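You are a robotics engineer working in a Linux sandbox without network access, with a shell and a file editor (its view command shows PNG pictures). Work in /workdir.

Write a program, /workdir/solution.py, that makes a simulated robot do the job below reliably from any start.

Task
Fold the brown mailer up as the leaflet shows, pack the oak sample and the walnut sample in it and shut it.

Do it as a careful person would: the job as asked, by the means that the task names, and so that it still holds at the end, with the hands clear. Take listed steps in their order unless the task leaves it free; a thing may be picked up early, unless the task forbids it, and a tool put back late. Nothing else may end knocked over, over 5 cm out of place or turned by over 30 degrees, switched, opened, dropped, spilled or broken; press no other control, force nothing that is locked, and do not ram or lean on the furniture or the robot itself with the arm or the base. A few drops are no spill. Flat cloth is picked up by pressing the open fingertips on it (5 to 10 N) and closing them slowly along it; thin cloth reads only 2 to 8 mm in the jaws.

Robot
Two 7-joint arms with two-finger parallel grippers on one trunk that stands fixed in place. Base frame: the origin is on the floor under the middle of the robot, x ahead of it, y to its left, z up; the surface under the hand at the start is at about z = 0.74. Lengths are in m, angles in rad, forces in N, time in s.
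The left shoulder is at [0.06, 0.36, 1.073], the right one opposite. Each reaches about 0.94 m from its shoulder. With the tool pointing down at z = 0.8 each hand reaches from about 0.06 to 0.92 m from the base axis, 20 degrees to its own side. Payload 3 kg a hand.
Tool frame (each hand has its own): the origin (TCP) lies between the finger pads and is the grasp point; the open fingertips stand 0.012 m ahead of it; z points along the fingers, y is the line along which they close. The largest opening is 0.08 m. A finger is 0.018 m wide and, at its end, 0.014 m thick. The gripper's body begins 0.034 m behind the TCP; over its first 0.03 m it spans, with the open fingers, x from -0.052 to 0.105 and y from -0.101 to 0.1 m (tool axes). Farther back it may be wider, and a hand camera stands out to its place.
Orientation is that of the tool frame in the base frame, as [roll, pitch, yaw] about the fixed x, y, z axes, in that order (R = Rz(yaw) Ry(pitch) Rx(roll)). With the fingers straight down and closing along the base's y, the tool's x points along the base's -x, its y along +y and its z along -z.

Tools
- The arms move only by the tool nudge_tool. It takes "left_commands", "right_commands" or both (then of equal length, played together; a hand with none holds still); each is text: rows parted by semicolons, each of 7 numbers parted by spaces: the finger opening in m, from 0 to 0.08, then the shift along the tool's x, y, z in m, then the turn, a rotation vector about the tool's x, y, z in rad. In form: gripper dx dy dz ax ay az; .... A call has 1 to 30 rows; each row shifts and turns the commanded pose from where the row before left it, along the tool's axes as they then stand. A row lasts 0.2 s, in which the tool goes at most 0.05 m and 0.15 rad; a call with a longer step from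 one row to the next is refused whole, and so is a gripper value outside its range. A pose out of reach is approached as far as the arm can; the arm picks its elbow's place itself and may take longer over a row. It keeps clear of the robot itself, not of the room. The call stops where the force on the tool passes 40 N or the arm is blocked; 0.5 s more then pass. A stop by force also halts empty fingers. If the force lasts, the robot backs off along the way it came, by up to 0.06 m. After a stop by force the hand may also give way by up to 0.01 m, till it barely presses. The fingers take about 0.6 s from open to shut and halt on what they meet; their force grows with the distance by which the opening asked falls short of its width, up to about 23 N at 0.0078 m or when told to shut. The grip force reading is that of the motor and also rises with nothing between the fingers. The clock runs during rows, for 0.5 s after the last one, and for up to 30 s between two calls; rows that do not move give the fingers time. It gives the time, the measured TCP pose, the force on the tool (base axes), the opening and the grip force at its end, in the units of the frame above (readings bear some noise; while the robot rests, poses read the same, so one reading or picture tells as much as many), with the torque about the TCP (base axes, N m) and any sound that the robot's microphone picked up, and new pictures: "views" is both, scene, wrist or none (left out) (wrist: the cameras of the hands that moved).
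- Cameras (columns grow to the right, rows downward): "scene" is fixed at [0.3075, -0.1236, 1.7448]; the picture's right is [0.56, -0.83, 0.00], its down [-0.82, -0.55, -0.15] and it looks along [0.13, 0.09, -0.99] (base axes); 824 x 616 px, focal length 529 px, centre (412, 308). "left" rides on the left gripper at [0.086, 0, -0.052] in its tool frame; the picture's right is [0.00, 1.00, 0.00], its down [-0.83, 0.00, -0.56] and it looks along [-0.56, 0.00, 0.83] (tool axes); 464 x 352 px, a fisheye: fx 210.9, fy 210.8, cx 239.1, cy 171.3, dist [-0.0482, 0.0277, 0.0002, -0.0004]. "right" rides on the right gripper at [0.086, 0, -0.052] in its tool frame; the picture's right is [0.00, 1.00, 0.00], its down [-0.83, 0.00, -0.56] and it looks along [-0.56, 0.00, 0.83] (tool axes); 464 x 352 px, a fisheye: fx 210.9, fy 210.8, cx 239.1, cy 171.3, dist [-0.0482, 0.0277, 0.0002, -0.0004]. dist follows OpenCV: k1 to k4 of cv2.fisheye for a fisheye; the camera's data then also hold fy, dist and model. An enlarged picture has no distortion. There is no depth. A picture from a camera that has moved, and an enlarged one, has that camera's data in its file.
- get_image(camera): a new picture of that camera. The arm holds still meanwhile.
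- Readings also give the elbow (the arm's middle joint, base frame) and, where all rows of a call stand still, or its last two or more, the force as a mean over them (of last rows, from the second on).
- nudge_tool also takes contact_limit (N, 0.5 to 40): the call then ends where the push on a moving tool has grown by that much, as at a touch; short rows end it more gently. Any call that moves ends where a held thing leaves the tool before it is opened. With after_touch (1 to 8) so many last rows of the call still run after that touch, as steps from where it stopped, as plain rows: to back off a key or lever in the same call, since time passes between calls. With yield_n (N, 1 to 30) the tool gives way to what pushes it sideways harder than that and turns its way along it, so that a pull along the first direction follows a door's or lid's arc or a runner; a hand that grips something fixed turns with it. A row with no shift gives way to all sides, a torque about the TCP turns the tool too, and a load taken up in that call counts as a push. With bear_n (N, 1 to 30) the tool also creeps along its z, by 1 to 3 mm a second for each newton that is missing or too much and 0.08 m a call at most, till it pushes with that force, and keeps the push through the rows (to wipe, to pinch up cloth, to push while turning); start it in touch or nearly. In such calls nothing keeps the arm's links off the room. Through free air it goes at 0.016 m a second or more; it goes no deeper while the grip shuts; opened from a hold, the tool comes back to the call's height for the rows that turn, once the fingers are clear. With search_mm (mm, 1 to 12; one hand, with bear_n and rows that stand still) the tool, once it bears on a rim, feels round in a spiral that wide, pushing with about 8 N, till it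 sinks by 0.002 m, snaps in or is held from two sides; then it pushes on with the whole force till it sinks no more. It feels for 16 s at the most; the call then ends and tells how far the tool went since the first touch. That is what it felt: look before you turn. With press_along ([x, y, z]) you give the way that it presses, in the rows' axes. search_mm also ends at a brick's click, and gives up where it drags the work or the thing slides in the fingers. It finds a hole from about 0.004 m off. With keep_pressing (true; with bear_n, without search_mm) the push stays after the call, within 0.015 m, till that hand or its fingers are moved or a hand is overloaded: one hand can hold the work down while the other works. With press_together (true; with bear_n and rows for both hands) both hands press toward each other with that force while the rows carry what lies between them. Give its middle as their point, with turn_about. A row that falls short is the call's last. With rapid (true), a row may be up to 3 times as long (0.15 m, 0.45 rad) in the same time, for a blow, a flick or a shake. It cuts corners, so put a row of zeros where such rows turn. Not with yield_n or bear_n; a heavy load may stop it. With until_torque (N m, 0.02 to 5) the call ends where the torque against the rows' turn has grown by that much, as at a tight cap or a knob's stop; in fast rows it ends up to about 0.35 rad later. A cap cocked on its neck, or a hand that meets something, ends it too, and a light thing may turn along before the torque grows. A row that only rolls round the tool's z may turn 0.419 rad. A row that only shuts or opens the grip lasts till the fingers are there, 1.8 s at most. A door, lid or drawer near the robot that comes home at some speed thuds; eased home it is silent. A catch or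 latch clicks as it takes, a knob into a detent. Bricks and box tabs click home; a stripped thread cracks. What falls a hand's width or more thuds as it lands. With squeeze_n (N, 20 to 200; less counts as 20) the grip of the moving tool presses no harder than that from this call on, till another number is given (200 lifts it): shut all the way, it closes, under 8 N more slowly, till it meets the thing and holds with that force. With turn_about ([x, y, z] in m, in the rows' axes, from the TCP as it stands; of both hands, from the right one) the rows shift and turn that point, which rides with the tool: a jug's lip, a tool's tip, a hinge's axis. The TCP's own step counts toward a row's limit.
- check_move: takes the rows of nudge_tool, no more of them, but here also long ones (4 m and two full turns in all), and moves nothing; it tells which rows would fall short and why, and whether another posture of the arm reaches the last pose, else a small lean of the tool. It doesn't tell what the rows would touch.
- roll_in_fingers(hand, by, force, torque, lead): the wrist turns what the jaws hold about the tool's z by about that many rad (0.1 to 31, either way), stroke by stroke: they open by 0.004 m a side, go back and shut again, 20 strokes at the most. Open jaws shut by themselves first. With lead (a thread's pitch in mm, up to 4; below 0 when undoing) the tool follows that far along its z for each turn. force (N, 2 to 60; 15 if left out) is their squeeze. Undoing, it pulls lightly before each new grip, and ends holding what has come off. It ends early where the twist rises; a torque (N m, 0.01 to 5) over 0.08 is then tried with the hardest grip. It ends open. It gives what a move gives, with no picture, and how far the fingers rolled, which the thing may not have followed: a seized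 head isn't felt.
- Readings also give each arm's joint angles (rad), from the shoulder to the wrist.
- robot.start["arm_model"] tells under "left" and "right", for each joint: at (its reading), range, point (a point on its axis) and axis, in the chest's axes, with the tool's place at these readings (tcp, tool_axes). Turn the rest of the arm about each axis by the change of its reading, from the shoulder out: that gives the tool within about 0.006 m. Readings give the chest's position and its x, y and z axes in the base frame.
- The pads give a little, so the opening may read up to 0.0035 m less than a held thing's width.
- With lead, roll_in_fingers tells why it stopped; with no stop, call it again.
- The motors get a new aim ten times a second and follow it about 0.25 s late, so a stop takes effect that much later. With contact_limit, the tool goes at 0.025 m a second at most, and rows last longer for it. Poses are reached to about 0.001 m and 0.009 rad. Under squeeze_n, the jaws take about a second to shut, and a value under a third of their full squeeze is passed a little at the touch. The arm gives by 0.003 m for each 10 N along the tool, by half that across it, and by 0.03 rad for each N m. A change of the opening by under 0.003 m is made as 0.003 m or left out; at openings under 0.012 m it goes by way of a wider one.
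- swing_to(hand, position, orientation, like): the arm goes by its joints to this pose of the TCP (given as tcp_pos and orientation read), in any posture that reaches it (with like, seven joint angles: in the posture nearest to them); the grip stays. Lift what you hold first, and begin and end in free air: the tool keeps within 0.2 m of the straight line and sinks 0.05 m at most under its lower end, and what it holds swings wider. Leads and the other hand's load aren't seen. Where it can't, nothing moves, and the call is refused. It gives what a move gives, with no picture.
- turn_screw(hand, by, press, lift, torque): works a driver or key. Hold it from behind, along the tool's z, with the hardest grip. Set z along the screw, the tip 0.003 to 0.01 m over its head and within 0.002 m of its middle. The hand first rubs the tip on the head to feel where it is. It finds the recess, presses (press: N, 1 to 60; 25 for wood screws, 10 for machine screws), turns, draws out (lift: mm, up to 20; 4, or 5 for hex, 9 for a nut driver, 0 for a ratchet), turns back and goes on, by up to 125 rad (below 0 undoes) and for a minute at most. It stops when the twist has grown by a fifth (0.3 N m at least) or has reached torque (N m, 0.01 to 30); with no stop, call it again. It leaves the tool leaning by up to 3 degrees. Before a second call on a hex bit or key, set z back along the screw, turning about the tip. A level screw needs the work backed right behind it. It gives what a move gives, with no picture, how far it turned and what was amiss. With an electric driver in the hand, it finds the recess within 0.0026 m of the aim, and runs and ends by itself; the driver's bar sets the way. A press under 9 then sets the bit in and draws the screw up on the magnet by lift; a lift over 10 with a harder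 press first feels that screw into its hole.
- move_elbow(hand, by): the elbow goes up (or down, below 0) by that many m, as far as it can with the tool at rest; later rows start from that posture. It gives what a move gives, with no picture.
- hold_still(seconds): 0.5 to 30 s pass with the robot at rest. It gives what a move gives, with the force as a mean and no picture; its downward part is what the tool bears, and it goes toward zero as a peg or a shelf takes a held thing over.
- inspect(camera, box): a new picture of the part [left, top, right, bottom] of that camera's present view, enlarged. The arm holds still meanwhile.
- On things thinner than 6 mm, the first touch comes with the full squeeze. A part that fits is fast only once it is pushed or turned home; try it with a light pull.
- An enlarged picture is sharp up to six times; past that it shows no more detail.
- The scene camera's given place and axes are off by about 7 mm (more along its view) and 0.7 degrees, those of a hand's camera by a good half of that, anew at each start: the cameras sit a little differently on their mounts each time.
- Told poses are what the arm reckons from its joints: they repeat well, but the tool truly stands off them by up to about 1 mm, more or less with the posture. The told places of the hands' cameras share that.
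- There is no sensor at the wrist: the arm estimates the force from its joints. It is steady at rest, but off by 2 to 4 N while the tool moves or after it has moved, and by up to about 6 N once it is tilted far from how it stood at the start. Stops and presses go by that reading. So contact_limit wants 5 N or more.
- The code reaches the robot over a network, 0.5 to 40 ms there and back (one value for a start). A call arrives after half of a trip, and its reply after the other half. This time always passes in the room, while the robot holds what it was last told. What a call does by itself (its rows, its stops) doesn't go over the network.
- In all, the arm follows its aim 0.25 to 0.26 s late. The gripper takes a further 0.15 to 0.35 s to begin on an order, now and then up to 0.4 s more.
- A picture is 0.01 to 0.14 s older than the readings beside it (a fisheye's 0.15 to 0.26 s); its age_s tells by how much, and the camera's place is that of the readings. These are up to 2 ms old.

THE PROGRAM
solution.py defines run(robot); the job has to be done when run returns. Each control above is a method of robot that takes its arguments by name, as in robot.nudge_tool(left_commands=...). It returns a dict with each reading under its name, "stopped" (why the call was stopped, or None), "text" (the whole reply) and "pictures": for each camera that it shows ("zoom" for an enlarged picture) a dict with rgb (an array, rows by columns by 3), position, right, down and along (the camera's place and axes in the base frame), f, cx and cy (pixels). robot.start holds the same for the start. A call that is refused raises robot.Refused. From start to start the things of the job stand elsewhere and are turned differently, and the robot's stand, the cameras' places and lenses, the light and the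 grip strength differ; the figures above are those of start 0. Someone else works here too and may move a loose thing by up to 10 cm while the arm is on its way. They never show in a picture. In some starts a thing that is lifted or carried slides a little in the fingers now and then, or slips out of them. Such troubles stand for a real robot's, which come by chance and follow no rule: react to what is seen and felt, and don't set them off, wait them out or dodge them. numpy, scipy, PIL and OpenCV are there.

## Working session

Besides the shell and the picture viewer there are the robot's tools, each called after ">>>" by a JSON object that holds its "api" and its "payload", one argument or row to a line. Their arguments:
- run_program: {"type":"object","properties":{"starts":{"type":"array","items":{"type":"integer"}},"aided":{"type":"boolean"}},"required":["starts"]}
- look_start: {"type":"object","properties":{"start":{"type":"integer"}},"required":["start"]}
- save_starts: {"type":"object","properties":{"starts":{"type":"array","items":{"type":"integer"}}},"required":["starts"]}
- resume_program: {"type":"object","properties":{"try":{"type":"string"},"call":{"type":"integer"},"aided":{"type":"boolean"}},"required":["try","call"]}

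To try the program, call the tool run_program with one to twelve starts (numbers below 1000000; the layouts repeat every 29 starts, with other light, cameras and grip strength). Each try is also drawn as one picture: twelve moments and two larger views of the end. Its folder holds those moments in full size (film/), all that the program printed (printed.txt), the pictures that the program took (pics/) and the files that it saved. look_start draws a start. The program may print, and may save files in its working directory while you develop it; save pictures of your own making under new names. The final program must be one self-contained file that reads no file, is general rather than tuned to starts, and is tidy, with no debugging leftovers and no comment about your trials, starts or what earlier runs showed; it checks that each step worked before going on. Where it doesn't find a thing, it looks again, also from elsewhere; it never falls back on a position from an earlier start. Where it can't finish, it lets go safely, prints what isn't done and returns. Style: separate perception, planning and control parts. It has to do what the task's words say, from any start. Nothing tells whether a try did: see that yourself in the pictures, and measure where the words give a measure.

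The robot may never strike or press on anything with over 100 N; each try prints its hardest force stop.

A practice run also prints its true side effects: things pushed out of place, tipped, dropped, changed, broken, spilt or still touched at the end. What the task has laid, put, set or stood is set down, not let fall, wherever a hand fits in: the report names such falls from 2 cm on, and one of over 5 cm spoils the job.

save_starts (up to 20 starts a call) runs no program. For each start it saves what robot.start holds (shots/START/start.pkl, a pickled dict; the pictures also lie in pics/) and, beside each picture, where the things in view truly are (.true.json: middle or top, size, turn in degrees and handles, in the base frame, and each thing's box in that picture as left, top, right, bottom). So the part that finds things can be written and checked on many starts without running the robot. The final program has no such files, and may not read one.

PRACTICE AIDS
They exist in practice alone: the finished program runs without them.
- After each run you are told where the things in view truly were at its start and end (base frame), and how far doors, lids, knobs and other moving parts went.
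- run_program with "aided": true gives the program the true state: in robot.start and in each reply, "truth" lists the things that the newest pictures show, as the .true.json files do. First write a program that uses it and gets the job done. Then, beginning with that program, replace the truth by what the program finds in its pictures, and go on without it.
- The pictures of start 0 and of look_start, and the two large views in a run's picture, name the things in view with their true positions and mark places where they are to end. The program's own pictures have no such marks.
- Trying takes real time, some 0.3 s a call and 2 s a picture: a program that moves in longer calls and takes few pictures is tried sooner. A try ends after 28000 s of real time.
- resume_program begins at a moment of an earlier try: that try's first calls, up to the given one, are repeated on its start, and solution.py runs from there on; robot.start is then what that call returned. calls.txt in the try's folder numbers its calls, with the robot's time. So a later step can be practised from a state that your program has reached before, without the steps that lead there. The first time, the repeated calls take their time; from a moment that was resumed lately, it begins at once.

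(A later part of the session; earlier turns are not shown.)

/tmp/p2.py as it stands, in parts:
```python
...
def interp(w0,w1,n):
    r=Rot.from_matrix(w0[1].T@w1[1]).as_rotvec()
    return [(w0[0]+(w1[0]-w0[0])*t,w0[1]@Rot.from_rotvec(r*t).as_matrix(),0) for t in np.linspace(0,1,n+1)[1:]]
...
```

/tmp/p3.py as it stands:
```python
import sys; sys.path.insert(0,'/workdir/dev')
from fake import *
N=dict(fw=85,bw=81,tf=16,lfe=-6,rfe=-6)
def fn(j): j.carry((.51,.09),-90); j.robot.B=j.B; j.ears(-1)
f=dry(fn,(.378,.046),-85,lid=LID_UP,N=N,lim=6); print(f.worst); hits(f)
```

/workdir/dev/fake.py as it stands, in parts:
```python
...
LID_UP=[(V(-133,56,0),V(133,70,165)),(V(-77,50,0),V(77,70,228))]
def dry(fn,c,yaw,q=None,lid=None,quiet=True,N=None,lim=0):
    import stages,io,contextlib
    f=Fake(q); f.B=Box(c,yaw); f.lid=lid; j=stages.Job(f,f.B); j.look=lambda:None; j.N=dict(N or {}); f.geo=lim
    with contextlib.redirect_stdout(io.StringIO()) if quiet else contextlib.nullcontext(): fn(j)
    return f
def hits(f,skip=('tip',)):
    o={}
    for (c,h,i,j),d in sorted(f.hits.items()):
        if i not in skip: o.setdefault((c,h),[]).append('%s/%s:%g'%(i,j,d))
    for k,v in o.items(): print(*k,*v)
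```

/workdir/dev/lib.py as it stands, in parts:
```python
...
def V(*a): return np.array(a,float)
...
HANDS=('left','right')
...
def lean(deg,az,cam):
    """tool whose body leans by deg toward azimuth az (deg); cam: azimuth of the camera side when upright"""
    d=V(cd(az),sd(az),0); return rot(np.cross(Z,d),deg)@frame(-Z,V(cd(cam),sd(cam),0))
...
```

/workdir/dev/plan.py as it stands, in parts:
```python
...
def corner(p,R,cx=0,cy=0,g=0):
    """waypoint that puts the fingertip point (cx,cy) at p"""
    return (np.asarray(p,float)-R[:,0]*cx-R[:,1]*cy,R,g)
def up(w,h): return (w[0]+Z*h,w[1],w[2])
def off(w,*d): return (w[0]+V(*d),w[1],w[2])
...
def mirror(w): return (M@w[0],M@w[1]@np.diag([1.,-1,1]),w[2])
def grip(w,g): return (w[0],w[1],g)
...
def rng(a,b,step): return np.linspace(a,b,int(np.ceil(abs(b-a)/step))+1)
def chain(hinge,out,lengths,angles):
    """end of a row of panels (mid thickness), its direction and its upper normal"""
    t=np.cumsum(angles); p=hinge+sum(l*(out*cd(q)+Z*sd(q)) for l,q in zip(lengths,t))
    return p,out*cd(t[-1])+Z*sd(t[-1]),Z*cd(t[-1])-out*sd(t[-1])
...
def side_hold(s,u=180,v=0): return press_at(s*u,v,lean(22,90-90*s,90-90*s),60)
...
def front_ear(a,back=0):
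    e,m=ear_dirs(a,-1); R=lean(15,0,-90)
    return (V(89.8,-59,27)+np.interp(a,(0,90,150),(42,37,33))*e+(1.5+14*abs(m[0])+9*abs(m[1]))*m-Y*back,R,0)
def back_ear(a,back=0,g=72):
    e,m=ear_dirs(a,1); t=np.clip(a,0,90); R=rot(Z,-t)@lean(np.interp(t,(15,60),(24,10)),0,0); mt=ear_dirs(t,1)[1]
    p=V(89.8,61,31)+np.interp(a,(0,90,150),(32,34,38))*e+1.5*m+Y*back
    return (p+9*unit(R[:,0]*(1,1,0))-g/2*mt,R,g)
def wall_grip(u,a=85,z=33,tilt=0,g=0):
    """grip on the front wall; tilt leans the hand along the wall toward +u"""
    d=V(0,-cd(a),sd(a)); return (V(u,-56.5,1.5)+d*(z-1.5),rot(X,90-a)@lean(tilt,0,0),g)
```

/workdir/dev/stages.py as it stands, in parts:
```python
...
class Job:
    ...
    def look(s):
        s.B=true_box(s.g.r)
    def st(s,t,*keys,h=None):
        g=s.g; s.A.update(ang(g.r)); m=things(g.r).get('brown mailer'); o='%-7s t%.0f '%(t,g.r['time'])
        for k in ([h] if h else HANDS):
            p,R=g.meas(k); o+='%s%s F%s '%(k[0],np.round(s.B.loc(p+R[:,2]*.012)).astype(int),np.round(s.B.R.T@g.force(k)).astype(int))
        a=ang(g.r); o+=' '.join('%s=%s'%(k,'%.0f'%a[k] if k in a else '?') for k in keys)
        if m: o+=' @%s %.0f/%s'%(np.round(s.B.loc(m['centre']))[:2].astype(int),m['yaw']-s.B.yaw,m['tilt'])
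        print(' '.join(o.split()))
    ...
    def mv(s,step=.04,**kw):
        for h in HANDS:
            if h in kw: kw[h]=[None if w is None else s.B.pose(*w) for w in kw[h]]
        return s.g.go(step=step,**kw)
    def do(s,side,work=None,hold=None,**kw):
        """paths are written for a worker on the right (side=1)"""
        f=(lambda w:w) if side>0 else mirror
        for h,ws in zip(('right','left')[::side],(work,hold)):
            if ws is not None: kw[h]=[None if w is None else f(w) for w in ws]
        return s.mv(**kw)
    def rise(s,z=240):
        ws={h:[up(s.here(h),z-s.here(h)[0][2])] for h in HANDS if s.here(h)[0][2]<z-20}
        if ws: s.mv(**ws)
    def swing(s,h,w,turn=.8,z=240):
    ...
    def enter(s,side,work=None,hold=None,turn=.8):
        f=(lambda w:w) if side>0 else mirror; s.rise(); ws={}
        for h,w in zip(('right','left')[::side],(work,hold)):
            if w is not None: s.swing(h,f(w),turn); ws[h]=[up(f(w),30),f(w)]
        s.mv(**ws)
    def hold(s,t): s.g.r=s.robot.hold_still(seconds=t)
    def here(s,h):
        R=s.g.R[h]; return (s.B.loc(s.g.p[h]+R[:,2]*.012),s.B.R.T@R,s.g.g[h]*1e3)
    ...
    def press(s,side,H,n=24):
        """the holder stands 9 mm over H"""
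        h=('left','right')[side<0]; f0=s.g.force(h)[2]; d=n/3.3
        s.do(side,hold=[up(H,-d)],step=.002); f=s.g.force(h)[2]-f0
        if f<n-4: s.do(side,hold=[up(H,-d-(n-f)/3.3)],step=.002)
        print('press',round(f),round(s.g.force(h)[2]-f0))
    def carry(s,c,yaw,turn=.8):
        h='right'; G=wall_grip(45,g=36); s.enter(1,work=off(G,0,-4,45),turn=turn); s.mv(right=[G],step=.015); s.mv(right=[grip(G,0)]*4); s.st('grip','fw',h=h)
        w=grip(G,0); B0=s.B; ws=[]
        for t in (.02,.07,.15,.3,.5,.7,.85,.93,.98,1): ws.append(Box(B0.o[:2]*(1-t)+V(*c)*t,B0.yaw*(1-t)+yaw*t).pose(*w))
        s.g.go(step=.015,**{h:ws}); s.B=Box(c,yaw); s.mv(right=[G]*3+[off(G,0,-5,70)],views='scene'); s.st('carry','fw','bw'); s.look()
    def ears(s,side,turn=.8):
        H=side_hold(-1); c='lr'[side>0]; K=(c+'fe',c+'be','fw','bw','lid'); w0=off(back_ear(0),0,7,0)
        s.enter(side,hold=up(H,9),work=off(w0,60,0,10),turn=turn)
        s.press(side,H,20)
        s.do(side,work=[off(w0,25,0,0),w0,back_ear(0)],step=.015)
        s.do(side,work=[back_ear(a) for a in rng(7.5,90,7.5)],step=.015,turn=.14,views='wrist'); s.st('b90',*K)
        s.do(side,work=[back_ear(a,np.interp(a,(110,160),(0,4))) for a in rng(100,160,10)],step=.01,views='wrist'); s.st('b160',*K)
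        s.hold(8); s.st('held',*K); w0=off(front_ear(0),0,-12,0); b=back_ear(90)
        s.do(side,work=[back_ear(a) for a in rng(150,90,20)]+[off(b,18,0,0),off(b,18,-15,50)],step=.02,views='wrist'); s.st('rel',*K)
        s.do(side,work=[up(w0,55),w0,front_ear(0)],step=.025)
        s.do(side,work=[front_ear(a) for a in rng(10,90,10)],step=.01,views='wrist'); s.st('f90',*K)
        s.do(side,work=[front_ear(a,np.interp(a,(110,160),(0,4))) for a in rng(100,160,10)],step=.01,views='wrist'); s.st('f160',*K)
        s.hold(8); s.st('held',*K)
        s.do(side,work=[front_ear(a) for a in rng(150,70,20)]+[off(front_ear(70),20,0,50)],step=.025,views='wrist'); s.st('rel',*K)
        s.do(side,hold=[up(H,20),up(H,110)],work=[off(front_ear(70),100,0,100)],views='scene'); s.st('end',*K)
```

```bash
cd /workdir; python3 - <<'E'
s=open('/workdir/dev/stages.py').read()
s=s.replace("""        ws={h:[up(s.here(h),z-s.here(h)[0][2])] for h in HANDS if s.here(h)[0][2]<z-20}
        if ws: s.mv(**ws)""","""        ws={}
        for h,sg in zip(HANDS,(-1,1)):
            p,R,g=s.here(h)
            if p[2]<z-20 or sg*p[0]<150: ws[h]=[(V(p[0],p[1],max(z,p[2])),R,g),(V(sg*max(sg*p[0],190),p[1],max(z,p[2])),R,g)]
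        if ws: s.mv(**ws)""")
s=s.replace("[back_ear(a,np.interp(a,(110,160),(0,4))) for a in rng(100,160,10)]","[back_ear(a,np.interp(a,(110,160),(0,4))) for a in rng(100,146,10)]").replace("rng(150,90,20)]+[off(b","rng(130,90,20)]+[off(b")
open('/workdir/dev/stages.py','w').write(s)
s=open('/workdir/dev/plan.py').read()
s=s.replace("(15,60),(24,10)","(15,60),(24,12)").replace("(0,90,150),(32,34,38)","(0,90,150),(32,35,42)")
open('/workdir/dev/plan.py','w').write(s)
E
python3 /tmp/p3.py
```

```text
{'lim': (0.35, 'l4', 19), 'gap': (32, 'fore', 'fore', 16), 'lid': (-27, 'rl6', 6), 'err': (0, 'r', 24), 'trunk': (999,)}
5 r dia/fw:-1.5
6 r bbox/lid:-28.1 body/lid:-83.4 cam/lid:-5.1 cam/rlw:-12.4 dia/bw:-9.2 dia/fw:-4.3 dia/lid:-4.8 l6/tf:-13 l7/lid:-20.3 l7/tf:-25.1 mid/lid:-37.5 root/bw:4 root/fw:1.5 root/lid:-9 strut/lid:0.6 strut/rlw:1.3
13 r dia/riw:2.7 dia/table:5.7
14 l dia/lbe:-0.7 mid/llw:4
14 r dia/riw:2.7 dia/table:5.7
15 l dia/lbe:-0.3
15 r dia/riw:2.7 dia/table:5.7
16 l bbox/lid:-0.7
16 r dia/riw:2.7 dia/table:5.7
18 r dia/riw:2.7 dia/table:5.7
19 l dia/lfe:-6.2
19 r dia/riw:2.7 dia/table:5.7
20 l dia/lfe:-6.2
20 r dia/riw:2.7 dia/table:5.7
21 l body/fw:5.8 body/lfe:4.8
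21 r dia/riw:2.7 dia/table:5.7
23 r dia/riw:2.7 dia/table:5.7
```

>>> {"api": "resume_program", "payload": {
  "try": "041_start0",
  "call": 27,
  "aided": true
}}

```text
start 0: the program ran to its end; ended at 169 s after 24 calls; force stops 0; side effects: none; picture: runs/048_start0/film.png
truly, at the start (base frame, m): brown mailer middle [0.397, 0.05, 0.741], turned -93.0 degrees; oak sample middle [0.394, -0.258, 0.748], turned 83.0 degrees; brown mailer inside top [0.401, 0.05, 0.743], turned -93.0 degrees; walnut sample middle [0.621, -0.184, 0.748], turned -27.0 degrees; brown mailer left lid wing middle [0.576, 0.144, 0.741], turned to 0.0 degrees (shut 90.0, open 0.0); brown mailer left back ear middle [0.49, 0.159, 0.741], turned to 0.0 degrees (shut 90.0, open 0.0); brown mailer lid middle [0.569, 0.039, 0.741], turned to -0.0 degrees (shut 90.0, open 0.0); brown mailer back wall middle [0.484, 0.045, 0.741], turned to -0.0 degrees (shut 90.0, open 0.0); brown mailer tuck flap middle [0.651, 0.034, 0.741], turned to -0.0 degrees (shut 90.0, open 0.0); brown mailer left outer wall middle [0.405, 0.174, 0.741], turned to -0.0 degrees (shut 90.0, open 0.0); brown mailer left wall top middle [0.407, 0.207, 0.741], turned to 0.0 degrees (shut 90.0, open 0.0); brown mailer left inner wall middle [0.409, 0.241, 0.741], turned to 0.0 degrees (shut 90.0, open 0.0); end bracket middle [0.525, -0.438, 0.757], turned 5.0 degrees; brown mailer right lid wing middle [0.564, -0.065, 0.741], turned to 0.0 degrees (shut 90.0, open 0.0); brown mailer right back ear middle [0.476, -0.07, 0.741], turned to 0.0 degrees (shut 90.0, open 0.0); brown mailer left front ear middle [0.319, 0.17, 0.741], turned to -0.0 degrees (shut 90.0, open 0.0)
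truly, at the end (base frame, m): brown mailer middle [0.518, 0.088, 0.742], turned -92.0 degrees; oak sample middle [0.394, -0.258, 0.748], turned 83.0 degrees; brown mailer inside top [0.522, 0.088, 0.743], turned -92.0 degrees; walnut sample middle [0.621, -0.184, 0.748], turned -27.0 degrees; brown mailer right lid wing middle [0.596, -0.02, 0.855], turned to 0.1 degrees (shut 90.0, open 0.0); brown mailer right inner wall middle [0.511, -0.103, 0.741], turned to 0.2 degrees (shut 90.0, open 0.0); brown mailer right wall top middle [0.512, -0.07, 0.742], turned to -0.2 degrees (shut 90.0, open 0.0); brown mailer right back ear middle [0.577, -0.029, 0.77], turned to -0.7 degrees (shut 90.0, open 0.0); brown mailer right front ear middle [0.447, -0.024, 0.769], turned to -6.2 degrees (shut 90.0, open 0.0); brown mailer right outer wall middle [0.513, -0.036, 0.742], turned to 0.0 degrees (shut 90.0, open 0.0); brown mailer left inner wall middle [0.525, 0.279, 0.743], turned to 0.8 degrees (shut 90.0, open 0.0); brown mailer left wall top middle [0.524, 0.246, 0.742], turned to 1.2 degrees (shut 90.0, open 0.0); brown mailer left front ear middle [0.48, 0.174, 0.776], turned to 101.3 degrees (shut 90.0, open 0.0); brown mailer left outer wall middle [0.523, 0.212, 0.742], turned to 0.0 degrees (shut 90.0, open 0.0); brown mailer left lid wing middle [0.604, 0.189, 0.855], turned to 0.0 degrees (shut 90.0, open 0.0); brown mailer left back ear middle [0.56, 0.178, 0.775], turned to 86.4 degrees (shut 90.0, open 0.0)
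truly, parts that move: brown mailer left lid wing turns from 90 (shut) to 0 (open) degrees: 0 at the start, 0 to 0 on the way, 0 at the end; brown mailer left back ear turns from 90 (shut) to 0 (open) degrees: 0 at the start, -0.7 to 146.9 on the way, 86.4 at the end; brown mailer lid turns from 90 (shut) to 0 (open) degrees: -0 at the start, -0 to 1.4 on the way, 0 at the end; brown mailer back wall turns from 90 (shut) to 0 (open) degrees: -0 at the start, -0 to 85.6 on the way, 77.3 at the end; brown mailer tuck flap turns from 90 (shut) to 0 (open) degrees: -0 at the start, -0 to 16 on the way, 16 at the end; brown mailer left outer wall turns from 90 (shut) to 0 (open) degrees: -0 at the start, -0.7 to -0 on the way, 0 at the end; brown mailer left wall top turns from 90 (shut) to 0 (open) degrees: 0 at the start, 0 to 1.3 on the way, 1.2 at the end; brown mailer left inner wall turns from 90 (shut) to 0 (open) degrees: 0 at the start, 0 to 0.8 on the way, 0.8 at the end
grip t115 r[ 45 -60 33] F[-1 -2 0] fw=85 @[0 0] -0/0
carry t120 l[-158 -37 229] F[2 3 1] r[ 45 -64 102] F[ 2 -3 -1] fw=85 bw=76 @[1 0] 0/0
  q  [-0.82, -0.08, 0.97, 2.33, 0.33, 1.21, -0.08] [0.31, 0.41, 0.48, 2.22, -0.49, 0.55, -0.39] (82, 'body', 'l6')
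press 16 18
b90 t137 l[-55 16 31] F[-2 1 1] r[180 1 6] F[ 4 -5 19] lfe=-6 lbe=91 fw=85 bw=86 lid=0 @[0 0] 0/0
b160 t139 l[-20 29 30] F[-4 -1 0] r[180 1 6] F[ 4 -5 20] lfe=-6 lbe=147 fw=85 bw=78 lid=0 @[0 0] 0/0
held t148 l[-21 29 31] F[-4 -1 0] r[180 1 6] F[ 4 -5 20] lfe=-6 lbe=146 fw=85 bw=78 lid=0 @[0 0] 0/0
rel t150 l[-73 1 80] F[-2 2 0] r[180 1 6] F[ 3 -4 19] lfe=-6 lbe=86 fw=85 bw=77 lid=0 @[0 0] 0/0
f90 t154 l[-105 -23 27] F[-4 0 0] r[180 3 6] F[ 1 -2 19] lfe=88 lbe=86 fw=92 bw=77 lid=? @[0 8] -2/0
f160 t156 l[-64 -38 27] F[-3 2 -2] r[181 3 6] F[ 3 -1 19] lfe=171 lbe=86 fw=74 bw=77 lid=? @[1 9] -2/0
held t165 l[-64 -38 27] F[-3 2 -1] r[181 3 6] F[ 3 -1 19] lfe=170 lbe=86 fw=74 bw=77 lid=? @[1 9] -2/0
rel t167 l[-139 -31 77] F[ 0 1 -2] r[181 3 6] F[ 3 -1 19] lfe=101 lbe=86 fw=? bw=? lid=? @[1 9] -2/0
end t169 l[-219 -30 127] F[-1 3 0] r[180 0 115] F[ 2 -1 0] lfe=101 lbe=86 fw=? bw=? lid=? @[1 8] -2/0
  q  [0.62, 0.02, -0.54, 2.63, 0.55, 0.55, -0.41] [-0.48, 0.4, 0.93, 2.44, 0.11, 0.3, -1.28] (312, 'body', 'body')
```

```bash
cd /workdir; cat > solution.py <<'E'
import sys; sys.path.insert(0,'/workdir/dev')
from stages import *
def run(robot):
    s=Job(robot)
    def rep(t):
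        s.g.r=robot.get_image(camera='scene'); a=ang(s.g.r); print(t,s.g.r.get('time'),{k:a.get(k) for k in ('fw','bw','lid','tf')})
    rep('a')
    for t in (2,5,10): s.hold(t); rep('h')
    s.rise(); rep('rise')
    h='right'; G=wall_grip(45,g=36); s.enter(1,work=off(G,0,-4,45)); rep('enter'); s.mv(right=[G],step=.015); s.mv(right=[grip(G,0)]*4); rep('grip')
    s.mv(right=[grip(off(G,0,40,0),0)],step=.004); rep('slow')
    s.mv(right=[grip(off(G,0,100,0),0)],step=.015); rep('fast')
    s.hold(5); rep('h')
E
```

```text
(no output)
```

>>> {"api": "resume_program", "payload": {
  "try": "041_start0",
  "call": 27,
  "aided": true
}}

```text
start 0: the program crashed; ended at 127 s after 9 calls; force stops 0; side effects: none; picture: runs/049_start0/film.png
truly, at the start (base frame, m): brown mailer middle [0.397, 0.05, 0.741], turned -93.0 degrees; oak sample middle [0.394, -0.258, 0.748], turned 83.0 degrees; brown mailer inside top [0.401, 0.05, 0.743], turned -93.0 degrees; walnut sample middle [0.621, -0.184, 0.748], turned -27.0 degrees; brown mailer left lid wing middle [0.576, 0.144, 0.741], turned to 0.0 degrees (shut 90.0, open 0.0); brown mailer left back ear middle [0.49, 0.159, 0.741], turned to 0.0 degrees (shut 90.0, open 0.0); brown mailer lid middle [0.569, 0.039, 0.741], turned to -0.0 degrees (shut 90.0, open 0.0); brown mailer back wall middle [0.484, 0.045, 0.741], turned to -0.0 degrees (shut 90.0, open 0.0); brown mailer tuck flap middle [0.651, 0.034, 0.741], turned to -0.0 degrees (shut 90.0, open 0.0); brown mailer left outer wall middle [0.405, 0.174, 0.741], turned to -0.0 degrees (shut 90.0, open 0.0); brown mailer left wall top middle [0.407, 0.207, 0.741], turned to 0.0 degrees (shut 90.0, open 0.0); brown mailer left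 inner wall middle [0.409, 0.241, 0.741], turned to 0.0 degrees (shut 90.0, open 0.0); end bracket middle [0.525, -0.438, 0.757], turned 5.0 degrees; brown mailer right lid wing middle [0.564, -0.065, 0.741], turned to 0.0 degrees (shut 90.0, open 0.0); brown mailer right back ear middle [0.476, -0.07, 0.741], turned to 0.0 degrees (shut 90.0, open 0.0); brown mailer left front ear middle [0.319, 0.17, 0.741], turned to -0.0 degrees (shut 90.0, open 0.0)
truly, at the end (base frame, m): brown mailer middle [0.378, 0.046, 0.741], turned -85.0 degrees; oak sample middle [0.394, -0.258, 0.748], turned 83.0 degrees; brown mailer inside top [0.382, 0.046, 0.743], turned -85.0 degrees; walnut sample middle [0.621, -0.184, 0.748], turned -27.0 degrees; brown mailer left lid wing middle [0.439, 0.156, 0.857], turned to 0.0 degrees (shut 90.0, open 0.0); brown mailer right lid wing middle [0.457, -0.052, 0.857], turned to 0.1 degrees (shut 90.0, open 0.0); brown mailer tuck flap middle [0.449, 0.052, 0.938], turned to 16.0 degrees (shut 90.0, open 0.0); brown mailer left back ear middle [0.428, 0.166, 0.77], turned to -0.7 degrees (shut 90.0, open 0.0); brown mailer lid middle [0.448, 0.052, 0.857], turned to 1.4 degrees (shut 90.0, open 0.0); brown mailer right back ear middle [0.449, -0.063, 0.77], turned to -0.7 degrees (shut 90.0, open 0.0); brown mailer right front ear middle [0.327, -0.074, 0.77], turned to -6.2 degrees (shut 90.0, open 0.0); brown mailer right inner wall middle [0.395, -0.144, 0.741], turned to 0.1 degrees (shut 90.0, open 0.0); brown mailer right wall top middle [0.392, -0.111, 0.742], turned to -0.1 degrees (shut 90.0, open 0.0); brown mailer right outer wall middle [0.389, -0.078, 0.742], turned to 0.0 degrees (shut 90.0, open 0.0); brown mailer left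 inner wall middle [0.361, 0.236, 0.742], turned to -0.0 degrees (shut 90.0, open 0.0); brown mailer left wall top middle [0.364, 0.203, 0.742], turned to 0.0 degrees (shut 90.0, open 0.0)
truly, parts that move: brown mailer left lid wing turns from 90 (shut) to 0 (open) degrees: 0 at the start, 0 to 0 on the way, 0 at the end; brown mailer left back ear turns from 90 (shut) to 0 (open) degrees: 0 at the start, -0.7 to 0 on the way, -0.7 at the end; brown mailer lid turns from 90 (shut) to 0 (open) degrees: -0 at the start, -0 to 1.4 on the way, 1.4 at the end; brown mailer back wall turns from 90 (shut) to 0 (open) degrees: -0 at the start, -0 to 82.6 on the way, 82.6 at the end; brown mailer tuck flap turns from 90 (shut) to 0 (open) degrees: -0 at the start, -0 to 16 on the way, 16 at the end; brown mailer left outer wall turns from 90 (shut) to 0 (open) degrees: -0 at the start, -0 to -0 on the way, -0 at the end; brown mailer left wall top turns from 90 (shut) to 0 (open) degrees: 0 at the start, 0 to 0 on the way, 0 at the end; brown mailer left inner wall turns from 90 (shut) to 0 (open) degrees: 0 at the start, 0 to 0 on the way, -0 at the end
a None {'fw': 84.8, 'bw': 82.6, 'lid': 1.4, 'tf': 16.0}
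h None {'fw': 84.8, 'bw': 82.6, 'lid': 1.4, 'tf': 16.0}
h None {'fw': 84.8, 'bw': 82.6, 'lid': 1.4, 'tf': 16.0}
h None {'fw': 84.8, 'bw': 82.6, 'lid': 1.4, 'tf': 16.0}
rise None {'fw': None, 'bw': None, 'lid': 1.4, 'tf': 16.0}
Traceback (most recent call last):
  File "solution.py", line 10, in run
    h='right'; G=wall_grip(45,g=36); s.enter(1,work=off(G,0,-4,45)); rep('enter'); s.mv(right=[G],step=.015); s.mv(right=[grip(G,0)]*4); rep('grip')
                                     ~~~~~~~^^^^^^^^^^^^^^^^^^^^^^^
  File "/workdir/dev/stages.py", line 46, in enter
    if w is not None: s.swing(h,f(w),turn); ws[h]=[up(f(w),30),f(w)]
                      ~~~~~~~^^^^^^^^^^^^^
  File "/workdir/dev/stages.py", line 37, in swing
    p,R,g=s.B.pose(*w); q=posture(h,p,R,turn); t0=s.g.r['time']
                                                  ~~~~~^^^^^^^^
KeyError: 'time'
```

```bash
cd /workdir; cat > solution.py <<'E'
import sys; sys.path.insert(0,'/workdir/dev')
from stages import *
def run(robot):
    s=Job(robot)
    def rep(t):
        a=ang(s.g.r); print(t,s.g.r.get('time'),{k:a.get(k) for k in ('fw','bw','lid','tf')})
    h='right'; G=wall_grip(45,g=36); s.enter(1,work=off(G,0,-4,45)); rep('enter'); s.mv(right=[G],step=.015,views='scene'); rep('down'); s.mv(right=[grip(G,0)]*4,views='scene'); rep('grip')
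    s.hold(6); rep('h')
    s.mv(right=[grip(off(G,0,40,0),0)],step=.004,views='scene'); rep('slow')
    s.hold(3); rep('h')
    s.mv(right=[grip(off(G,0,100,0),0)],step=.015,views='scene'); rep('fast')
    for i in range(3): s.hold(1); rep('h')
    s.hold(5); rep('h')
E
```

```text
(no output)
```

>>> {"api": "resume_program", "payload": {
  "try": "041_start0",
  "call": 27,
  "aided": true
}}

```text
start 0: the program ran to its end; ended at 139 s after 13 calls; force stops 0; side effects: mailer front is still touched; picture: runs/050_start0/film.png
truly, at the start (base frame, m): brown mailer middle [0.397, 0.05, 0.741], turned -93.0 degrees; oak sample middle [0.394, -0.258, 0.748], turned 83.0 degrees; brown mailer inside top [0.401, 0.05, 0.743], turned -93.0 degrees; walnut sample middle [0.621, -0.184, 0.748], turned -27.0 degrees; brown mailer left lid wing middle [0.576, 0.144, 0.741], turned to 0.0 degrees (shut 90.0, open 0.0); brown mailer left back ear middle [0.49, 0.159, 0.741], turned to 0.0 degrees (shut 90.0, open 0.0); brown mailer lid middle [0.569, 0.039, 0.741], turned to -0.0 degrees (shut 90.0, open 0.0); brown mailer back wall middle [0.484, 0.045, 0.741], turned to -0.0 degrees (shut 90.0, open 0.0); brown mailer tuck flap middle [0.651, 0.034, 0.741], turned to -0.0 degrees (shut 90.0, open 0.0); brown mailer left outer wall middle [0.405, 0.174, 0.741], turned to -0.0 degrees (shut 90.0, open 0.0); brown mailer left wall top middle [0.407, 0.207, 0.741], turned to 0.0 degrees (shut 90.0, open 0.0); brown mailer left inner wall middle [0.409, 0.241, 0.741], turned to 0.0 degrees (shut 90.0, open 0.0); end bracket middle [0.525, -0.438, 0.757], turned 5.0 degrees; brown mailer right lid wing middle [0.564, -0.065, 0.741], turned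 to 0.0 degrees (shut 90.0, open 0.0); brown mailer right back ear middle [0.476, -0.07, 0.741], turned to 0.0 degrees (shut 90.0, open 0.0); brown mailer left front ear middle [0.319, 0.17, 0.741], turned to -0.0 degrees (shut 90.0, open 0.0)
truly, at the end (base frame, m): brown mailer middle [0.478, 0.054, 0.742], turned -85.0 degrees; brown mailer inside top [0.482, 0.055, 0.743], turned -85.0 degrees; walnut sample middle [0.621, -0.184, 0.748], turned -27.0 degrees; brown mailer front wall middle [0.419, 0.049, 0.772], turned to 84.7 degrees (shut 90.0, open 0.0); brown mailer right front ear middle [0.426, -0.065, 0.771], turned to -6.2 degrees (shut 90.0, open 0.0); brown mailer right outer wall middle [0.489, -0.069, 0.742], turned to 0.0 degrees (shut 90.0, open 0.0); brown mailer back wall middle [0.54, 0.06, 0.772], turned to 79.3 degrees (shut 90.0, open 0.0); brown mailer right wall top middle [0.492, -0.103, 0.742], turned to -0.1 degrees (shut 90.0, open 0.0); brown mailer right back ear middle [0.55, -0.055, 0.77], turned to -0.7 degrees (shut 90.0, open 0.0); brown mailer left front ear middle [0.406, 0.163, 0.771], turned to -6.2 degrees (shut 90.0, open 0.0); brown mailer lid middle [0.555, 0.061, 0.856], turned to 1.0 degrees (shut 90.0, open 0.0); brown mailer right inner wall middle [0.495, -0.136, 0.742], turned to 0.1 degrees (shut 90.0, open 0.0); brown mailer right lid wing middle [0.564, -0.043, 0.856], turned to 0.1 degrees (shut 90.0, open 0.0); brown mailer left lid wing middle [0.546, 0.165, 0.856], turned to 0.0 degrees (shut 90.0, open 0.0); brown mailer left outer wall middle [0.467, 0.178, 0.742], turned to 0.0 degrees (shut 90.0, open 0.0); brown mailer left back ear middle [0.53, 0.174, 0.77], turned to -0.7 degrees (shut 90.0, open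 0.0)
truly, parts that move: brown mailer left lid wing turns from 90 (shut) to 0 (open) degrees: 0 at the start, 0 to 0 on the way, 0 at the end; brown mailer left back ear turns from 90 (shut) to 0 (open) degrees: 0 at the start, -0.7 to 0 on the way, -0.7 at the end; brown mailer lid turns from 90 (shut) to 0 (open) degrees: -0 at the start, -0 to 1.4 on the way, 1 at the end; brown mailer back wall turns from 90 (shut) to 0 (open) degrees: -0 at the start, -0 to 82.6 on the way, 79.3 at the end; brown mailer tuck flap turns from 90 (shut) to 0 (open) degrees: -0 at the start, -0 to 16 on the way, 16 at the end; brown mailer left outer wall turns from 90 (shut) to 0 (open) degrees: -0 at the start, -0 to -0 on the way, 0 at the end; brown mailer left wall top turns from 90 (shut) to 0 (open) degrees: 0 at the start, 0 to 0 on the way, 0 at the end; brown mailer left inner wall turns from 90 (shut) to 0 (open) degrees: 0 at the start, 0 to 0 on the way, -0 at the end
enter 112.0 {'fw': 84.8, 'bw': 82.6, 'lid': 1.4, 'tf': 16.0}
down 113.3 {'fw': 84.8, 'bw': 82.6, 'lid': 1.4, 'tf': None}
grip 115.1 {'fw': 84.8, 'bw': 82.0, 'lid': 1.3, 'tf': None}
h 121.7 {'fw': 84.9, 'bw': 80.7, 'lid': 1.2, 'tf': None}
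slow 124.2 {'fw': 84.8, 'bw': 79.4, 'lid': 1.0, 'tf': None}
h 127.8 {'fw': 84.6, 'bw': 79.4, 'lid': 1.0, 'tf': None}
fast 129.1 {'fw': 84.8, 'bw': 79.3, 'lid': 1.0, 'tf': None}
h 130.7 {'fw': 84.7, 'bw': 79.3, 'lid': 1.0, 'tf': None}
h 132.2 {'fw': 84.7, 'bw': 79.3, 'lid': 1.0, 'tf': None}
h 133.7 {'fw': 84.7, 'bw': 79.3, 'lid': 1.0, 'tf': None}
h 139.2 {'fw': 84.7, 'bw': 79.3, 'lid': 1.0, 'tf': None}
```

```bash
cd /workdir; cat >> dev/plan.py <<'E'
# side walls
SWL=(61,6.8,57.7)
def side_push(a,b,k,m,lam,g=60,v=-2):
    """a: outer wall, b: the two creases over it; k: preload; m: how far the fingertip reaches past the wall's end"""
    e,d,n=chain(V(93.3,v,1.5),X,SWL,(a,b*.6,b*.4)); R=lean(lam,180,-90); w=np.clip((a+b-lam-75)/15,0,1)
    p=e+np.interp(a+b,(20,60),(1.5,-1.5))*n-k*d+m*((1-w)*R[:,2]-w*d)
    return corner(p,R,0,-(14+g/2)*np.sign(R[0,1]),g)
def straddle(z,pad,g,v=-2):
    """pad: where the inner finger's pad stands"""
    return (V(pad+g/2,v,z),lean(0,0,-90),g)
E
python3 - <<'E'
s=open('/workdir/dev/stages.py').read()
s=s.replace("[front_ear(a,np.interp(a,(110,160),(0,4))) for a in rng(100,160,10)]","[front_ear(a,np.interp(a,(110,160),(0,4))) for a in rng(100,148,10)]").replace("[front_ear(a) for a in rng(150,70,20)]","[front_ear(a) for a in rng(130,70,20)]")
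s+='''    def sidewall(s,side,turn=.8):
        c='lr'[side>0]; K=(c+'ow',c+'wt',c+'iw',c+'fe',c+'be','fw','bw'); h=('left','right')[side>0]
        H=mirror(wall_grip(40,a=87,tilt=22,g=30)); w0=side_push(0,0,-8,3.05,12); ax=-H[1][:,2]
        s.enter(side,hold=off(H,*ax*45),work=up(w0,9),turn=turn)
        s.do(side,hold=[H],step=.015); H=grip(H,0); s.do(side,hold=[H]*4)
        s.do(side,hold=[up(H,-2),up(H,-5)],work=[up(w0,2),up(w0,-.8)],step=.002,views='wrist'); s.st('hold',*K)
        s.do(side,work=[up(side_push(0,0,6,3.05,12),-.8)],step=.003); s.st('pre',*K)
        s.do(side,work=[side_push(b/9,b,np.interp(b,(0,15,36),(6,6,3)),3.05,12) for b in rng(0,36,3)],step=.003,views='wrist'); s.st('36',*K); s.N.update({c+'ow':4,c+'wt':22,c+'iw':14})
        s.do(side,work=[side_push(a,np.interp(a,(4,50),(36,30)),np.interp(a,(4,25),(3,0)),np.interp(a,(4,50),(3,10)),np.interp(a,(4,50),(12,0))) for a in rng(7,50,4)],step=.01,views='wrist'); s.st('50',*K)
        s.do(side,work=[side_push(a,30,0,np.interp(a,(50,90),(10,18)),0) for a in rng(55,90,5)],step=.012,views='wrist'); s.st('90',*K)
        s.do(side,work=[side_push(91,b,0,np.interp(b,(30,90),(18,6)),0) for b in rng(40,90,10)],step=.01,views='both'); s.st('flat',*K)
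        s.do(side,work=[straddle(z,48,60) for z in (58,50)],step=.006,views='wrist'); s.st('z50',*K)
        s.do(side,work=[straddle(z,96-g,g) for z,g in ((46,50),(40,50),(35,44),(30,44),(26,38),(22,38))],step=.006,views='wrist'); s.st('z22',*K)
        for g in (30,22,14):
            s.do(side,work=[straddle(22,95-g,g)]*2,views='wrist'); s.st('g%d'%g,*K)
        s.do(side,work=[straddle(22,90,0)]*5,views='both'); s.st('shut',*K); print(s.g.r[h+'_gripper_width'],s.g.r[h+'_finger_force'])
        s.do(side,work=[straddle(22,75,30)]*4,views='wrist'); s.st('open',*K)
'''
open('/workdir/dev/stages.py','w').write(s)
E
cat > /tmp/p3.py <<'E'
import sys; sys.path.insert(0,'/workdir/dev')
from fake import *
N=dict(fw=85,bw=78,tf=16,lfe=90,rfe=90,lbe=88,rbe=88)
for side in (1,-1):
    f=dry(lambda j:j.sidewall(side),(.51,.09),-90,lid=LID_UP,N=N,lim=6); print(f.worst); hits(f,('tip','dia'))
E
time python3 /tmp/p3.py
cat > solution.py <<'E'
import sys; sys.path.insert(0,'/workdir/dev')
from stages import *
def run(robot):
    s=Job(robot); s.ears(1); s.rise(); s.mv(left=[up(s.here('left'),1)],views='scene'); s.look(); s.sidewall(1)
E
```

```text
{'lim': (0.32, 'l4', 4), 'gap': (85, 'l7', 'l7', 14), 'lid': (4, 'rl6', 14), 'err': (0, 'r', 19), 'trunk': (999,)}
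5 l body/fw:6
6 l body/fw:6
7 l body/fw:1
8 l body/fw:1
9 l body/fw:1
10 l body/fw:1
11 l body/fw:1
12 hh bbox/body:14.6
12 l body/fw:1
13 hh bbox/body:13.7 body/body:18.7 mid/body:19.9
13 l body/fw:1
14 hh bbox/body:13.4 body/body:8.5 mid/body:12.9 root+/body:19.4
14 l body/fw:1
15 hh bbox/body:13.6 body/body:16.8
15 l body/fw:1
16 hh bbox/body:13.7
16 l body/fw:1
17 hh bbox/body:13.7
17 l body/fw:1
18 hh bbox/body:13.8
18 l body/fw:1
19 hh bbox/body:13.8
19 l body/fw:1
{'lim': (0.49, 'l4', 4), 'gap': (85, 'l7', 'l7', 14), 'lid': (4, 'll6', 14), 'err': (0, 'r', 7), 'trunk': (999,)}
5 r body/fw:6
6 r body/fw:6
7 r body/fw:1
8 r body/fw:1
9 r body/fw:1
10 r body/fw:1
11 r body/fw:1
12 hh body/bbox:14.6
12 r body/fw:1
13 hh body/bbox:13.7 body/body:18.7 body/mid:19.9
13 r body/fw:1
14 hh body/bbox:13.4 body/body:8.5 body/mid:12.9 body/root-:19.4
14 r body/fw:1
15 hh body/bbox:13.6 body/body:16.8
15 r body/fw:1
16 hh body/bbox:13.7
16 r body/fw:1
17 hh body/bbox:13.7
17 r body/fw:1
18 hh body/bbox:13.8
18 r body/fw:1
19 hh body/bbox:13.8
19 r body/fw:1
real	0m3.266s
user	0m3.219s
sys	0m0.104s
```

```bash
cd /workdir; sed -i 's/wall_grip(40,a=87,tilt=22,g=30)/wall_grip(45,a=87,z=37,tilt=22,g=30)/' dev/stages.py
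```

```text
(no output)
```

>>> {"api": "resume_program", "payload": {
  "try": "048_start0",
  "call": 51,
  "aided": true
}}

```text
start 0: the program ran to its end; ended at 200 s after 12 calls; force stops 1, the hardest at 40 N; side effects: mailer right front ear is still touched; mailer left inner is still touched; picture: runs/051_start0/film.png
truly, at the start (base frame, m): brown mailer middle [0.397, 0.05, 0.741], turned -93.0 degrees; oak sample middle [0.394, -0.258, 0.748], turned 83.0 degrees; brown mailer inside top [0.401, 0.05, 0.743], turned -93.0 degrees; walnut sample middle [0.621, -0.184, 0.748], turned -27.0 degrees; brown mailer left lid wing middle [0.576, 0.144, 0.741], turned to 0.0 degrees (shut 90.0, open 0.0); brown mailer left back ear middle [0.49, 0.159, 0.741], turned to 0.0 degrees (shut 90.0, open 0.0); brown mailer lid middle [0.569, 0.039, 0.741], turned to -0.0 degrees (shut 90.0, open 0.0); brown mailer back wall middle [0.484, 0.045, 0.741], turned to -0.0 degrees (shut 90.0, open 0.0); brown mailer tuck flap middle [0.651, 0.034, 0.741], turned to -0.0 degrees (shut 90.0, open 0.0); brown mailer left outer wall middle [0.405, 0.174, 0.741], turned to -0.0 degrees (shut 90.0, open 0.0); brown mailer left wall top middle [0.407, 0.207, 0.741], turned to 0.0 degrees (shut 90.0, open 0.0); brown mailer left inner wall middle [0.409, 0.241, 0.741], turned to 0.0 degrees (shut 90.0, open 0.0); end bracket middle [0.525, -0.438, 0.757], turned 5.0 degrees; brown mailer right lid wing middle [0.564, -0.065, 0.741], turned to 0.0 degrees (shut 90.0, open 0.0); brown mailer right back ear middle [0.476, -0.07, 0.741], turned to 0.0 degrees (shut 90.0, open 0.0); brown mailer left front ear middle [0.319, 0.17, 0.741], turned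 to -0.0 degrees (shut 90.0, open 0.0)
truly, at the end (base frame, m): brown mailer middle [0.523, 0.093, 0.742], turned -92.0 degrees; oak sample middle [0.394, -0.258, 0.748], turned 83.0 degrees; brown mailer inside top [0.527, 0.093, 0.743], turned -92.0 degrees; walnut sample middle [0.621, -0.184, 0.748], turned -27.0 degrees; brown mailer left inner wall middle [0.529, 0.284, 0.741], turned to 0.0 degrees (shut 90.0, open 0.0); brown mailer left wall top middle [0.528, 0.251, 0.741], turned to -0.0 degrees (shut 90.0, open 0.0); brown mailer right front ear middle [0.45, -0.019, 0.767], turned to -8.6 degrees (shut 90.0, open 0.0); brown mailer left outer wall middle [0.527, 0.217, 0.742], turned to -0.0 degrees (shut 90.0, open 0.0); brown mailer left back ear middle [0.565, 0.184, 0.776], turned to 86.3 degrees (shut 90.0, open 0.0); brown mailer right outer wall middle [0.52, -0.031, 0.742], turned to 0.6 degrees (shut 90.0, open 0.0); brown mailer right wall top middle [0.519, -0.065, 0.742], turned to -0.2 degrees (shut 90.0, open 0.0); brown mailer left front ear middle [0.482, 0.179, 0.778], turned to 101.2 degrees (shut 90.0, open 0.0); brown mailer right inner wall middle [0.518, -0.098, 0.743], turned to 0.2 degrees (shut 90.0, open 0.0); brown mailer right back ear middle [0.56, 0.001, 0.776], turned to 86.3 degrees (shut 90.0, open 0.0); brown mailer front wall middle [0.456, 0.095, 0.77], turned to 69.1 degrees (shut 90.0, open 0.0); brown mailer left lid wing middle [0.611, 0.195, 0.855], turned to 0.0 degrees (shut 90.0, open 0.0)
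truly, parts that move: brown mailer left lid wing turns from 90 (shut) to 0 (open) degrees: 0 at the start, 0 to 0 on the way, 0 at the end; brown mailer left back ear turns from 90 (shut) to 0 (open) degrees: 0 at the start, -0.7 to 146.9 on the way, 86.3 at the end; brown mailer lid turns from 90 (shut) to 0 (open) degrees: -0 at the start, -0 to 1.4 on the way, 0 at the end; brown mailer back wall turns from 90 (shut) to 0 (open) degrees: -0 at the start, -0 to 86.2 on the way, 76 at the end; brown mailer tuck flap turns from 90 (shut) to 0 (open) degrees: -0 at the start, -0 to 16 on the way, 16 at the end; brown mailer left outer wall turns from 90 (shut) to 0 (open) degrees: -0 at the start, -0.7 to -0 on the way, -0 at the end; brown mailer left wall top turns from 90 (shut) to 0 (open) degrees: 0 at the start, -0.2 to 1.3 on the way, -0 at the end; brown mailer left inner wall turns from 90 (shut) to 0 (open) degrees: 0 at the start, 0 to 0.8 on the way, 0 at the end
press 14 20
b90 t186 l[-181 0 6] F[ 0 -2 20] r[55 18 32] F[ 3 -1 1] rfe=-6 rbe=90 fw=74 bw=86 lid=0 @[0 0] 0/0
b160 t188 l[-181 0 6] F[-1 -3 22] r[21 31 32] F[ 3 -2 2] rfe=-6 rbe=146 fw=74 bw=76 lid=0 @[0 0] 0/0
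held t196 l[-181 0 6] F[-1 -2 22] r[20 31 32] F[ 3 -2 2] rfe=-6 rbe=146 fw=74 bw=76 lid=0 @[0 0] 0/0
rel t198 l[-181 0 6] F[ 0 -2 22] r[73 3 81] F[ 1 -1 0] rfe=-6 rbe=86 fw=74 bw=76 lid=0 @[0 0] 0/0
STOP stopped in row 9 (right hand): the force on the tool passed its limit at 40 N (the readings are from after the
at stop    t=200.5 | l z0.7576 err(mm)[0. 0. 0.] a0.000 F[2.3 2.3 2. ] w0.0597 | r z0.7980 err(mm)[0. 0. 0.] a0.000 F[-2.7 -4.4  5.9] w0.0095
fw=69 lbe=86 lfe=101 liw=0 llw=0 low=-0 lwt=-0 rbe=86 rfe=-9 riw=0 row=1 rwt=-0 @[0.523, 0.093, 0.742] -92.0 tilt 0
```

```bash
cd /workdir; python3 - <<'E'
s=open('/workdir/dev/stages.py').read()
s=s.replace("        s.press(side,H,20)\n","        s.press(side,H,27)\n").replace("H=side_hold(-1); c='lr'","H=grip(side_hold(-1,172),70); c='lr'")
open('/workdir/dev/stages.py','w').write(s)
E
cat > solution.py <<'E'
import sys; sys.path.insert(0,'/workdir/dev')
from stages import *
def run(robot):
    s=Job(robot); s.carry((.51,.09),-90)
    for side in (-1,1):
        s.ears(side); s.look()
    s.rise(); s.mv(left=[up(s.here('left'),1)],views='scene'); s.look(); s.sidewall(1)
E
```

```text
(no output)
```

>>> {"api": "resume_program", "payload": {
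  "try": "041_start0",
  "call": 27,
  "aided": true
}}

```text
start 0: the program ran to its end; ended at 253 s after 60 calls; force stops 0; side effects: mailer front is still touched; picture: runs/052_start0/film.png
truly, at the start (base frame, m): brown mailer middle [0.397, 0.05, 0.741], turned -93.0 degrees; oak sample middle [0.394, -0.258, 0.748], turned 83.0 degrees; brown mailer inside top [0.401, 0.05, 0.743], turned -93.0 degrees; walnut sample middle [0.621, -0.184, 0.748], turned -27.0 degrees; brown mailer left lid wing middle [0.576, 0.144, 0.741], turned to 0.0 degrees (shut 90.0, open 0.0); brown mailer left back ear middle [0.49, 0.159, 0.741], turned to 0.0 degrees (shut 90.0, open 0.0); brown mailer lid middle [0.569, 0.039, 0.741], turned to -0.0 degrees (shut 90.0, open 0.0); brown mailer back wall middle [0.484, 0.045, 0.741], turned to -0.0 degrees (shut 90.0, open 0.0); brown mailer tuck flap middle [0.651, 0.034, 0.741], turned to -0.0 degrees (shut 90.0, open 0.0); brown mailer left outer wall middle [0.405, 0.174, 0.741], turned to -0.0 degrees (shut 90.0, open 0.0); brown mailer left wall top middle [0.407, 0.207, 0.741], turned to 0.0 degrees (shut 90.0, open 0.0); brown mailer left inner wall middle [0.409, 0.241, 0.741], turned to 0.0 degrees (shut 90.0, open 0.0); end bracket middle [0.525, -0.438, 0.757], turned 5.0 degrees; brown mailer right lid wing middle [0.564, -0.065, 0.741], turned to 0.0 degrees (shut 90.0, open 0.0); brown mailer right back ear middle [0.476, -0.07, 0.741], turned to 0.0 degrees (shut 90.0, open 0.0); brown mailer left front ear middle [0.319, 0.17, 0.741], turned to -0.0 degrees (shut 90.0, open 0.0)
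truly, at the end (base frame, m): brown mailer middle [0.518, 0.09, 0.742], turned -91.0 degrees; walnut sample middle [0.621, -0.184, 0.748], turned -27.0 degrees; brown mailer right front ear middle [0.483, 0.0, 0.772], turned to 88.9 degrees (shut 90.0, open 0.0); brown mailer right back ear middle [0.555, -0.002, 0.776], turned to 86.2 degrees (shut 90.0, open 0.0); brown mailer right outer wall middle [0.515, -0.034, 0.742], turned to 0.0 degrees (shut 90.0, open 0.0); brown mailer left front ear middle [0.486, 0.178, 0.772], turned to 94.4 degrees (shut 90.0, open 0.0); brown mailer front wall middle [0.46, 0.091, 0.772], turned to 87.1 degrees (shut 90.0, open 0.0); brown mailer right wall top middle [0.515, -0.068, 0.742], turned to 4.4 degrees (shut 90.0, open 0.0); brown mailer right inner wall middle [0.514, -0.101, 0.744], turned to -0.3 degrees (shut 90.0, open 0.0); brown mailer left outer wall middle [0.52, 0.214, 0.742], turned to 0.0 degrees (shut 90.0, open 0.0); brown mailer left back ear middle [0.558, 0.181, 0.776], turned to 86.5 degrees (shut 90.0, open 0.0); brown mailer back wall middle [0.581, 0.089, 0.771], turned to 76.1 degrees (shut 90.0, open 0.0); brown mailer right lid wing middle [0.6, -0.016, 0.855], turned to 0.1 degrees (shut 90.0, open 0.0); brown mailer left wall top middle [0.52, 0.248, 0.742], turned to -0.3 degrees (shut 90.0, open 0.0); brown mailer lid middle [0.602, 0.088, 0.854], turned to 0.0 degrees (shut 90.0, open 0.0); brown mailer left inner wall middle [0.521, 0.281, 0.742], turned to 0.3 degrees (shut 90.0, open 0.0)
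truly, parts that move: brown mailer left lid wing turns from 90 (shut) to 0 (open) degrees: 0 at the start, 0 to 0 on the way, 0 at the end; brown mailer left back ear turns from 90 (shut) to 0 (open) degrees: 0 at the start, -0.7 to 146.8 on the way, 86.5 at the end; brown mailer lid turns from 90 (shut) to 0 (open) degrees: -0 at the start, -0 to 1.4 on the way, 0 at the end; brown mailer back wall turns from 90 (shut) to 0 (open) degrees: -0 at the start, -0 to 87.1 on the way, 76.1 at the end; brown mailer tuck flap turns from 90 (shut) to 0 (open) degrees: -0 at the start, -0 to 16 on the way, 16 at the end; brown mailer left outer wall turns from 90 (shut) to 0 (open) degrees: -0 at the start, -0.6 to -0 on the way, 0 at the end; brown mailer left wall top turns from 90 (shut) to 0 (open) degrees: 0 at the start, -0.3 to 1.2 on the way, -0.3 at the end; brown mailer left inner wall turns from 90 (shut) to 0 (open) degrees: 0 at the start, 0 to 0.7 on the way, 0.3 at the end
 r[173 0 115] F[ 2 -3 0] lfe=94 lbe=87 fw=? bw=? lid=? @[0 5] -2/0
press 24 24
b90 t185 l[-173 2 6] F[-1 -3 25] r[54 17 32] F[ 1 -1 1] rfe=-6 rbe=91 fw=78 bw=86 lid=0 @[0 0] -0/0
b160 t187 l[-173 2 6] F[-1 -3 26] r[20 30 32] F[ 3 -1 1] rfe=-6 rbe=146 fw=78 bw=78 lid=0 @[0 0] -0/0
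held t196 l[-173 2 6] F[-1 -3 25] r[20 30 32] F[ 3 -1 1] rfe=-6 rbe=146 fw=78 bw=78 lid=0 @[0 0] -0/0
rel t198 l[-173 2 6] F[-1 -2 24] r[73 2 81] F[ 1 -2 0] rfe=-6 rbe=86 fw=78 bw=78 lid=0 @[0 0] -0/0
f90 t202 l[-173 2 6] F[-1 -1 25] r[105 -22 27] F[ 4 -3 0] rfe=89 rbe=86 fw=92 bw=? lid=? @[0 3] 1/0
f160 t204 l[-173 2 6] F[-1 0 25] r[ 69 -31 27] F[ 3 -2 0] rfe=154 rbe=86 fw=82 bw=78 lid=? @[0 3] 1/0
held t213 l[-173 2 6] F[-1 0 24] r[ 70 -31 27] F[ 4 -2 0] rfe=153 rbe=86 fw=80 bw=78 lid=? @[0 3] 1/0
rel t214 l[-173 2 6] F[-2 -1 24] r[139 -30 77] F[ 2 -1 -1] rfe=91 rbe=86 fw=? bw=? lid=? @[0 3] 1/0
end t216 l[-171 1 115] F[1 3 0] r[218 -30 127] F[ 2 -1 2] rfe=91 rbe=86 fw=? bw=? lid=? @[0 2] 1/0
hold t230 l[-44 -60 36] F[-1 -1 16] r[271 -2 9] F[ 1 -1 4] row=0 rwt=-0 riw=0 rfe=90 rbe=? fw=88 bw=76 @[ 0 -1] 0/0
pre t231 l[-44 -59 36] F[-3 -1 17] r[261 -2 9] F[13 -3 2] row=0 rwt=-0 riw=0 rfe=90 rbe=? fw=87 bw=76 @[ 0 -1] 0/0
36 t237 l[-45 -59 36] F[-5 -1 16] r[248 -1 51] F[5 0 2] row=3 rwt=21 riw=15 rfe=90 rbe=86 fw=87 bw=76 @[-1 -1] 0/0
50 t240 l[-45 -59 36] F[-5 -1 18] r[189 -2 102] F[ 1 -3 0] row=0 rwt=4 riw=-0 rfe=90 rbe=86 fw=87 bw=76 @[-1 -1] 0/0
90 t242 l[-45 -59 36] F[-4 0 15] r[116 -2 104] F[ 1 -3 1] row=0 rwt=4 riw=-0 rfe=90 rbe=86 fw=87 bw=76 @[-1 -1] 0/0
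flat t243 l[-45 -59 36] F[-4 -1 17] r[79 -3 67] F[ 2 -3 1] row=0 rwt=4 riw=? rfe=90 rbe=86 fw=87 bw=76 @[-1 -1] 0/0
z50 t245 l[-45 -59 36] F[-4 -1 16] r[78 -2 51] F[ 1 -2 2] row=0 rwt=4 riw=-0 rfe=90 rbe=86 fw=87 bw=76 @[-1 -1] 0/0
z22 t247 l[-45 -59 36] F[-4 -1 17] r[77 -2 22] F[ 1 -2 0] row=0 rwt=4 riw=-0 rfe=90 rbe=86 fw=87 bw=76 @[-1 -1] 0/0
g30 t248 l[-45 -59 36] F[-3 -1 16] r[80 -2 22] F[ 2 -2 0] row=0 rwt=4 riw=-0 rfe=90 rbe=86 fw=87 bw=76 @[-1 -1] 0/0
g22 t249 l[-45 -59 36] F[-3 0 16] r[84 -2 22] F[ 1 -4 0] row=0 rwt=4 riw=-0 rfe=90 rbe=86 fw=87 bw=76 @[-1 -1] 0/0
g14 t250 l[-45 -59 36] F[-4 -1 17] r[88 -2 22] F[ 1 -3 1] row=0 rwt=4 riw=-0 rfe=90 rbe=86 fw=87 bw=76 @[-1 0] 0/0
shut t252 l[-45 -59 36] F[-3 0 16] r[90 -2 22] F[ 1 -2 2] row=0 rwt=4 riw=-0 rfe=89 rbe=86 fw=87 bw=76 @[-1 0] 0/0
0.0027 23.4
open t253 l[-45 -59 36] F[-3 0 15] r[90 -3 22] F[ 2 -2 2] row=0 rwt=4 riw=-0 rfe=89 rbe=86 fw=87 bw=76 @[-1 0] 0/0
```

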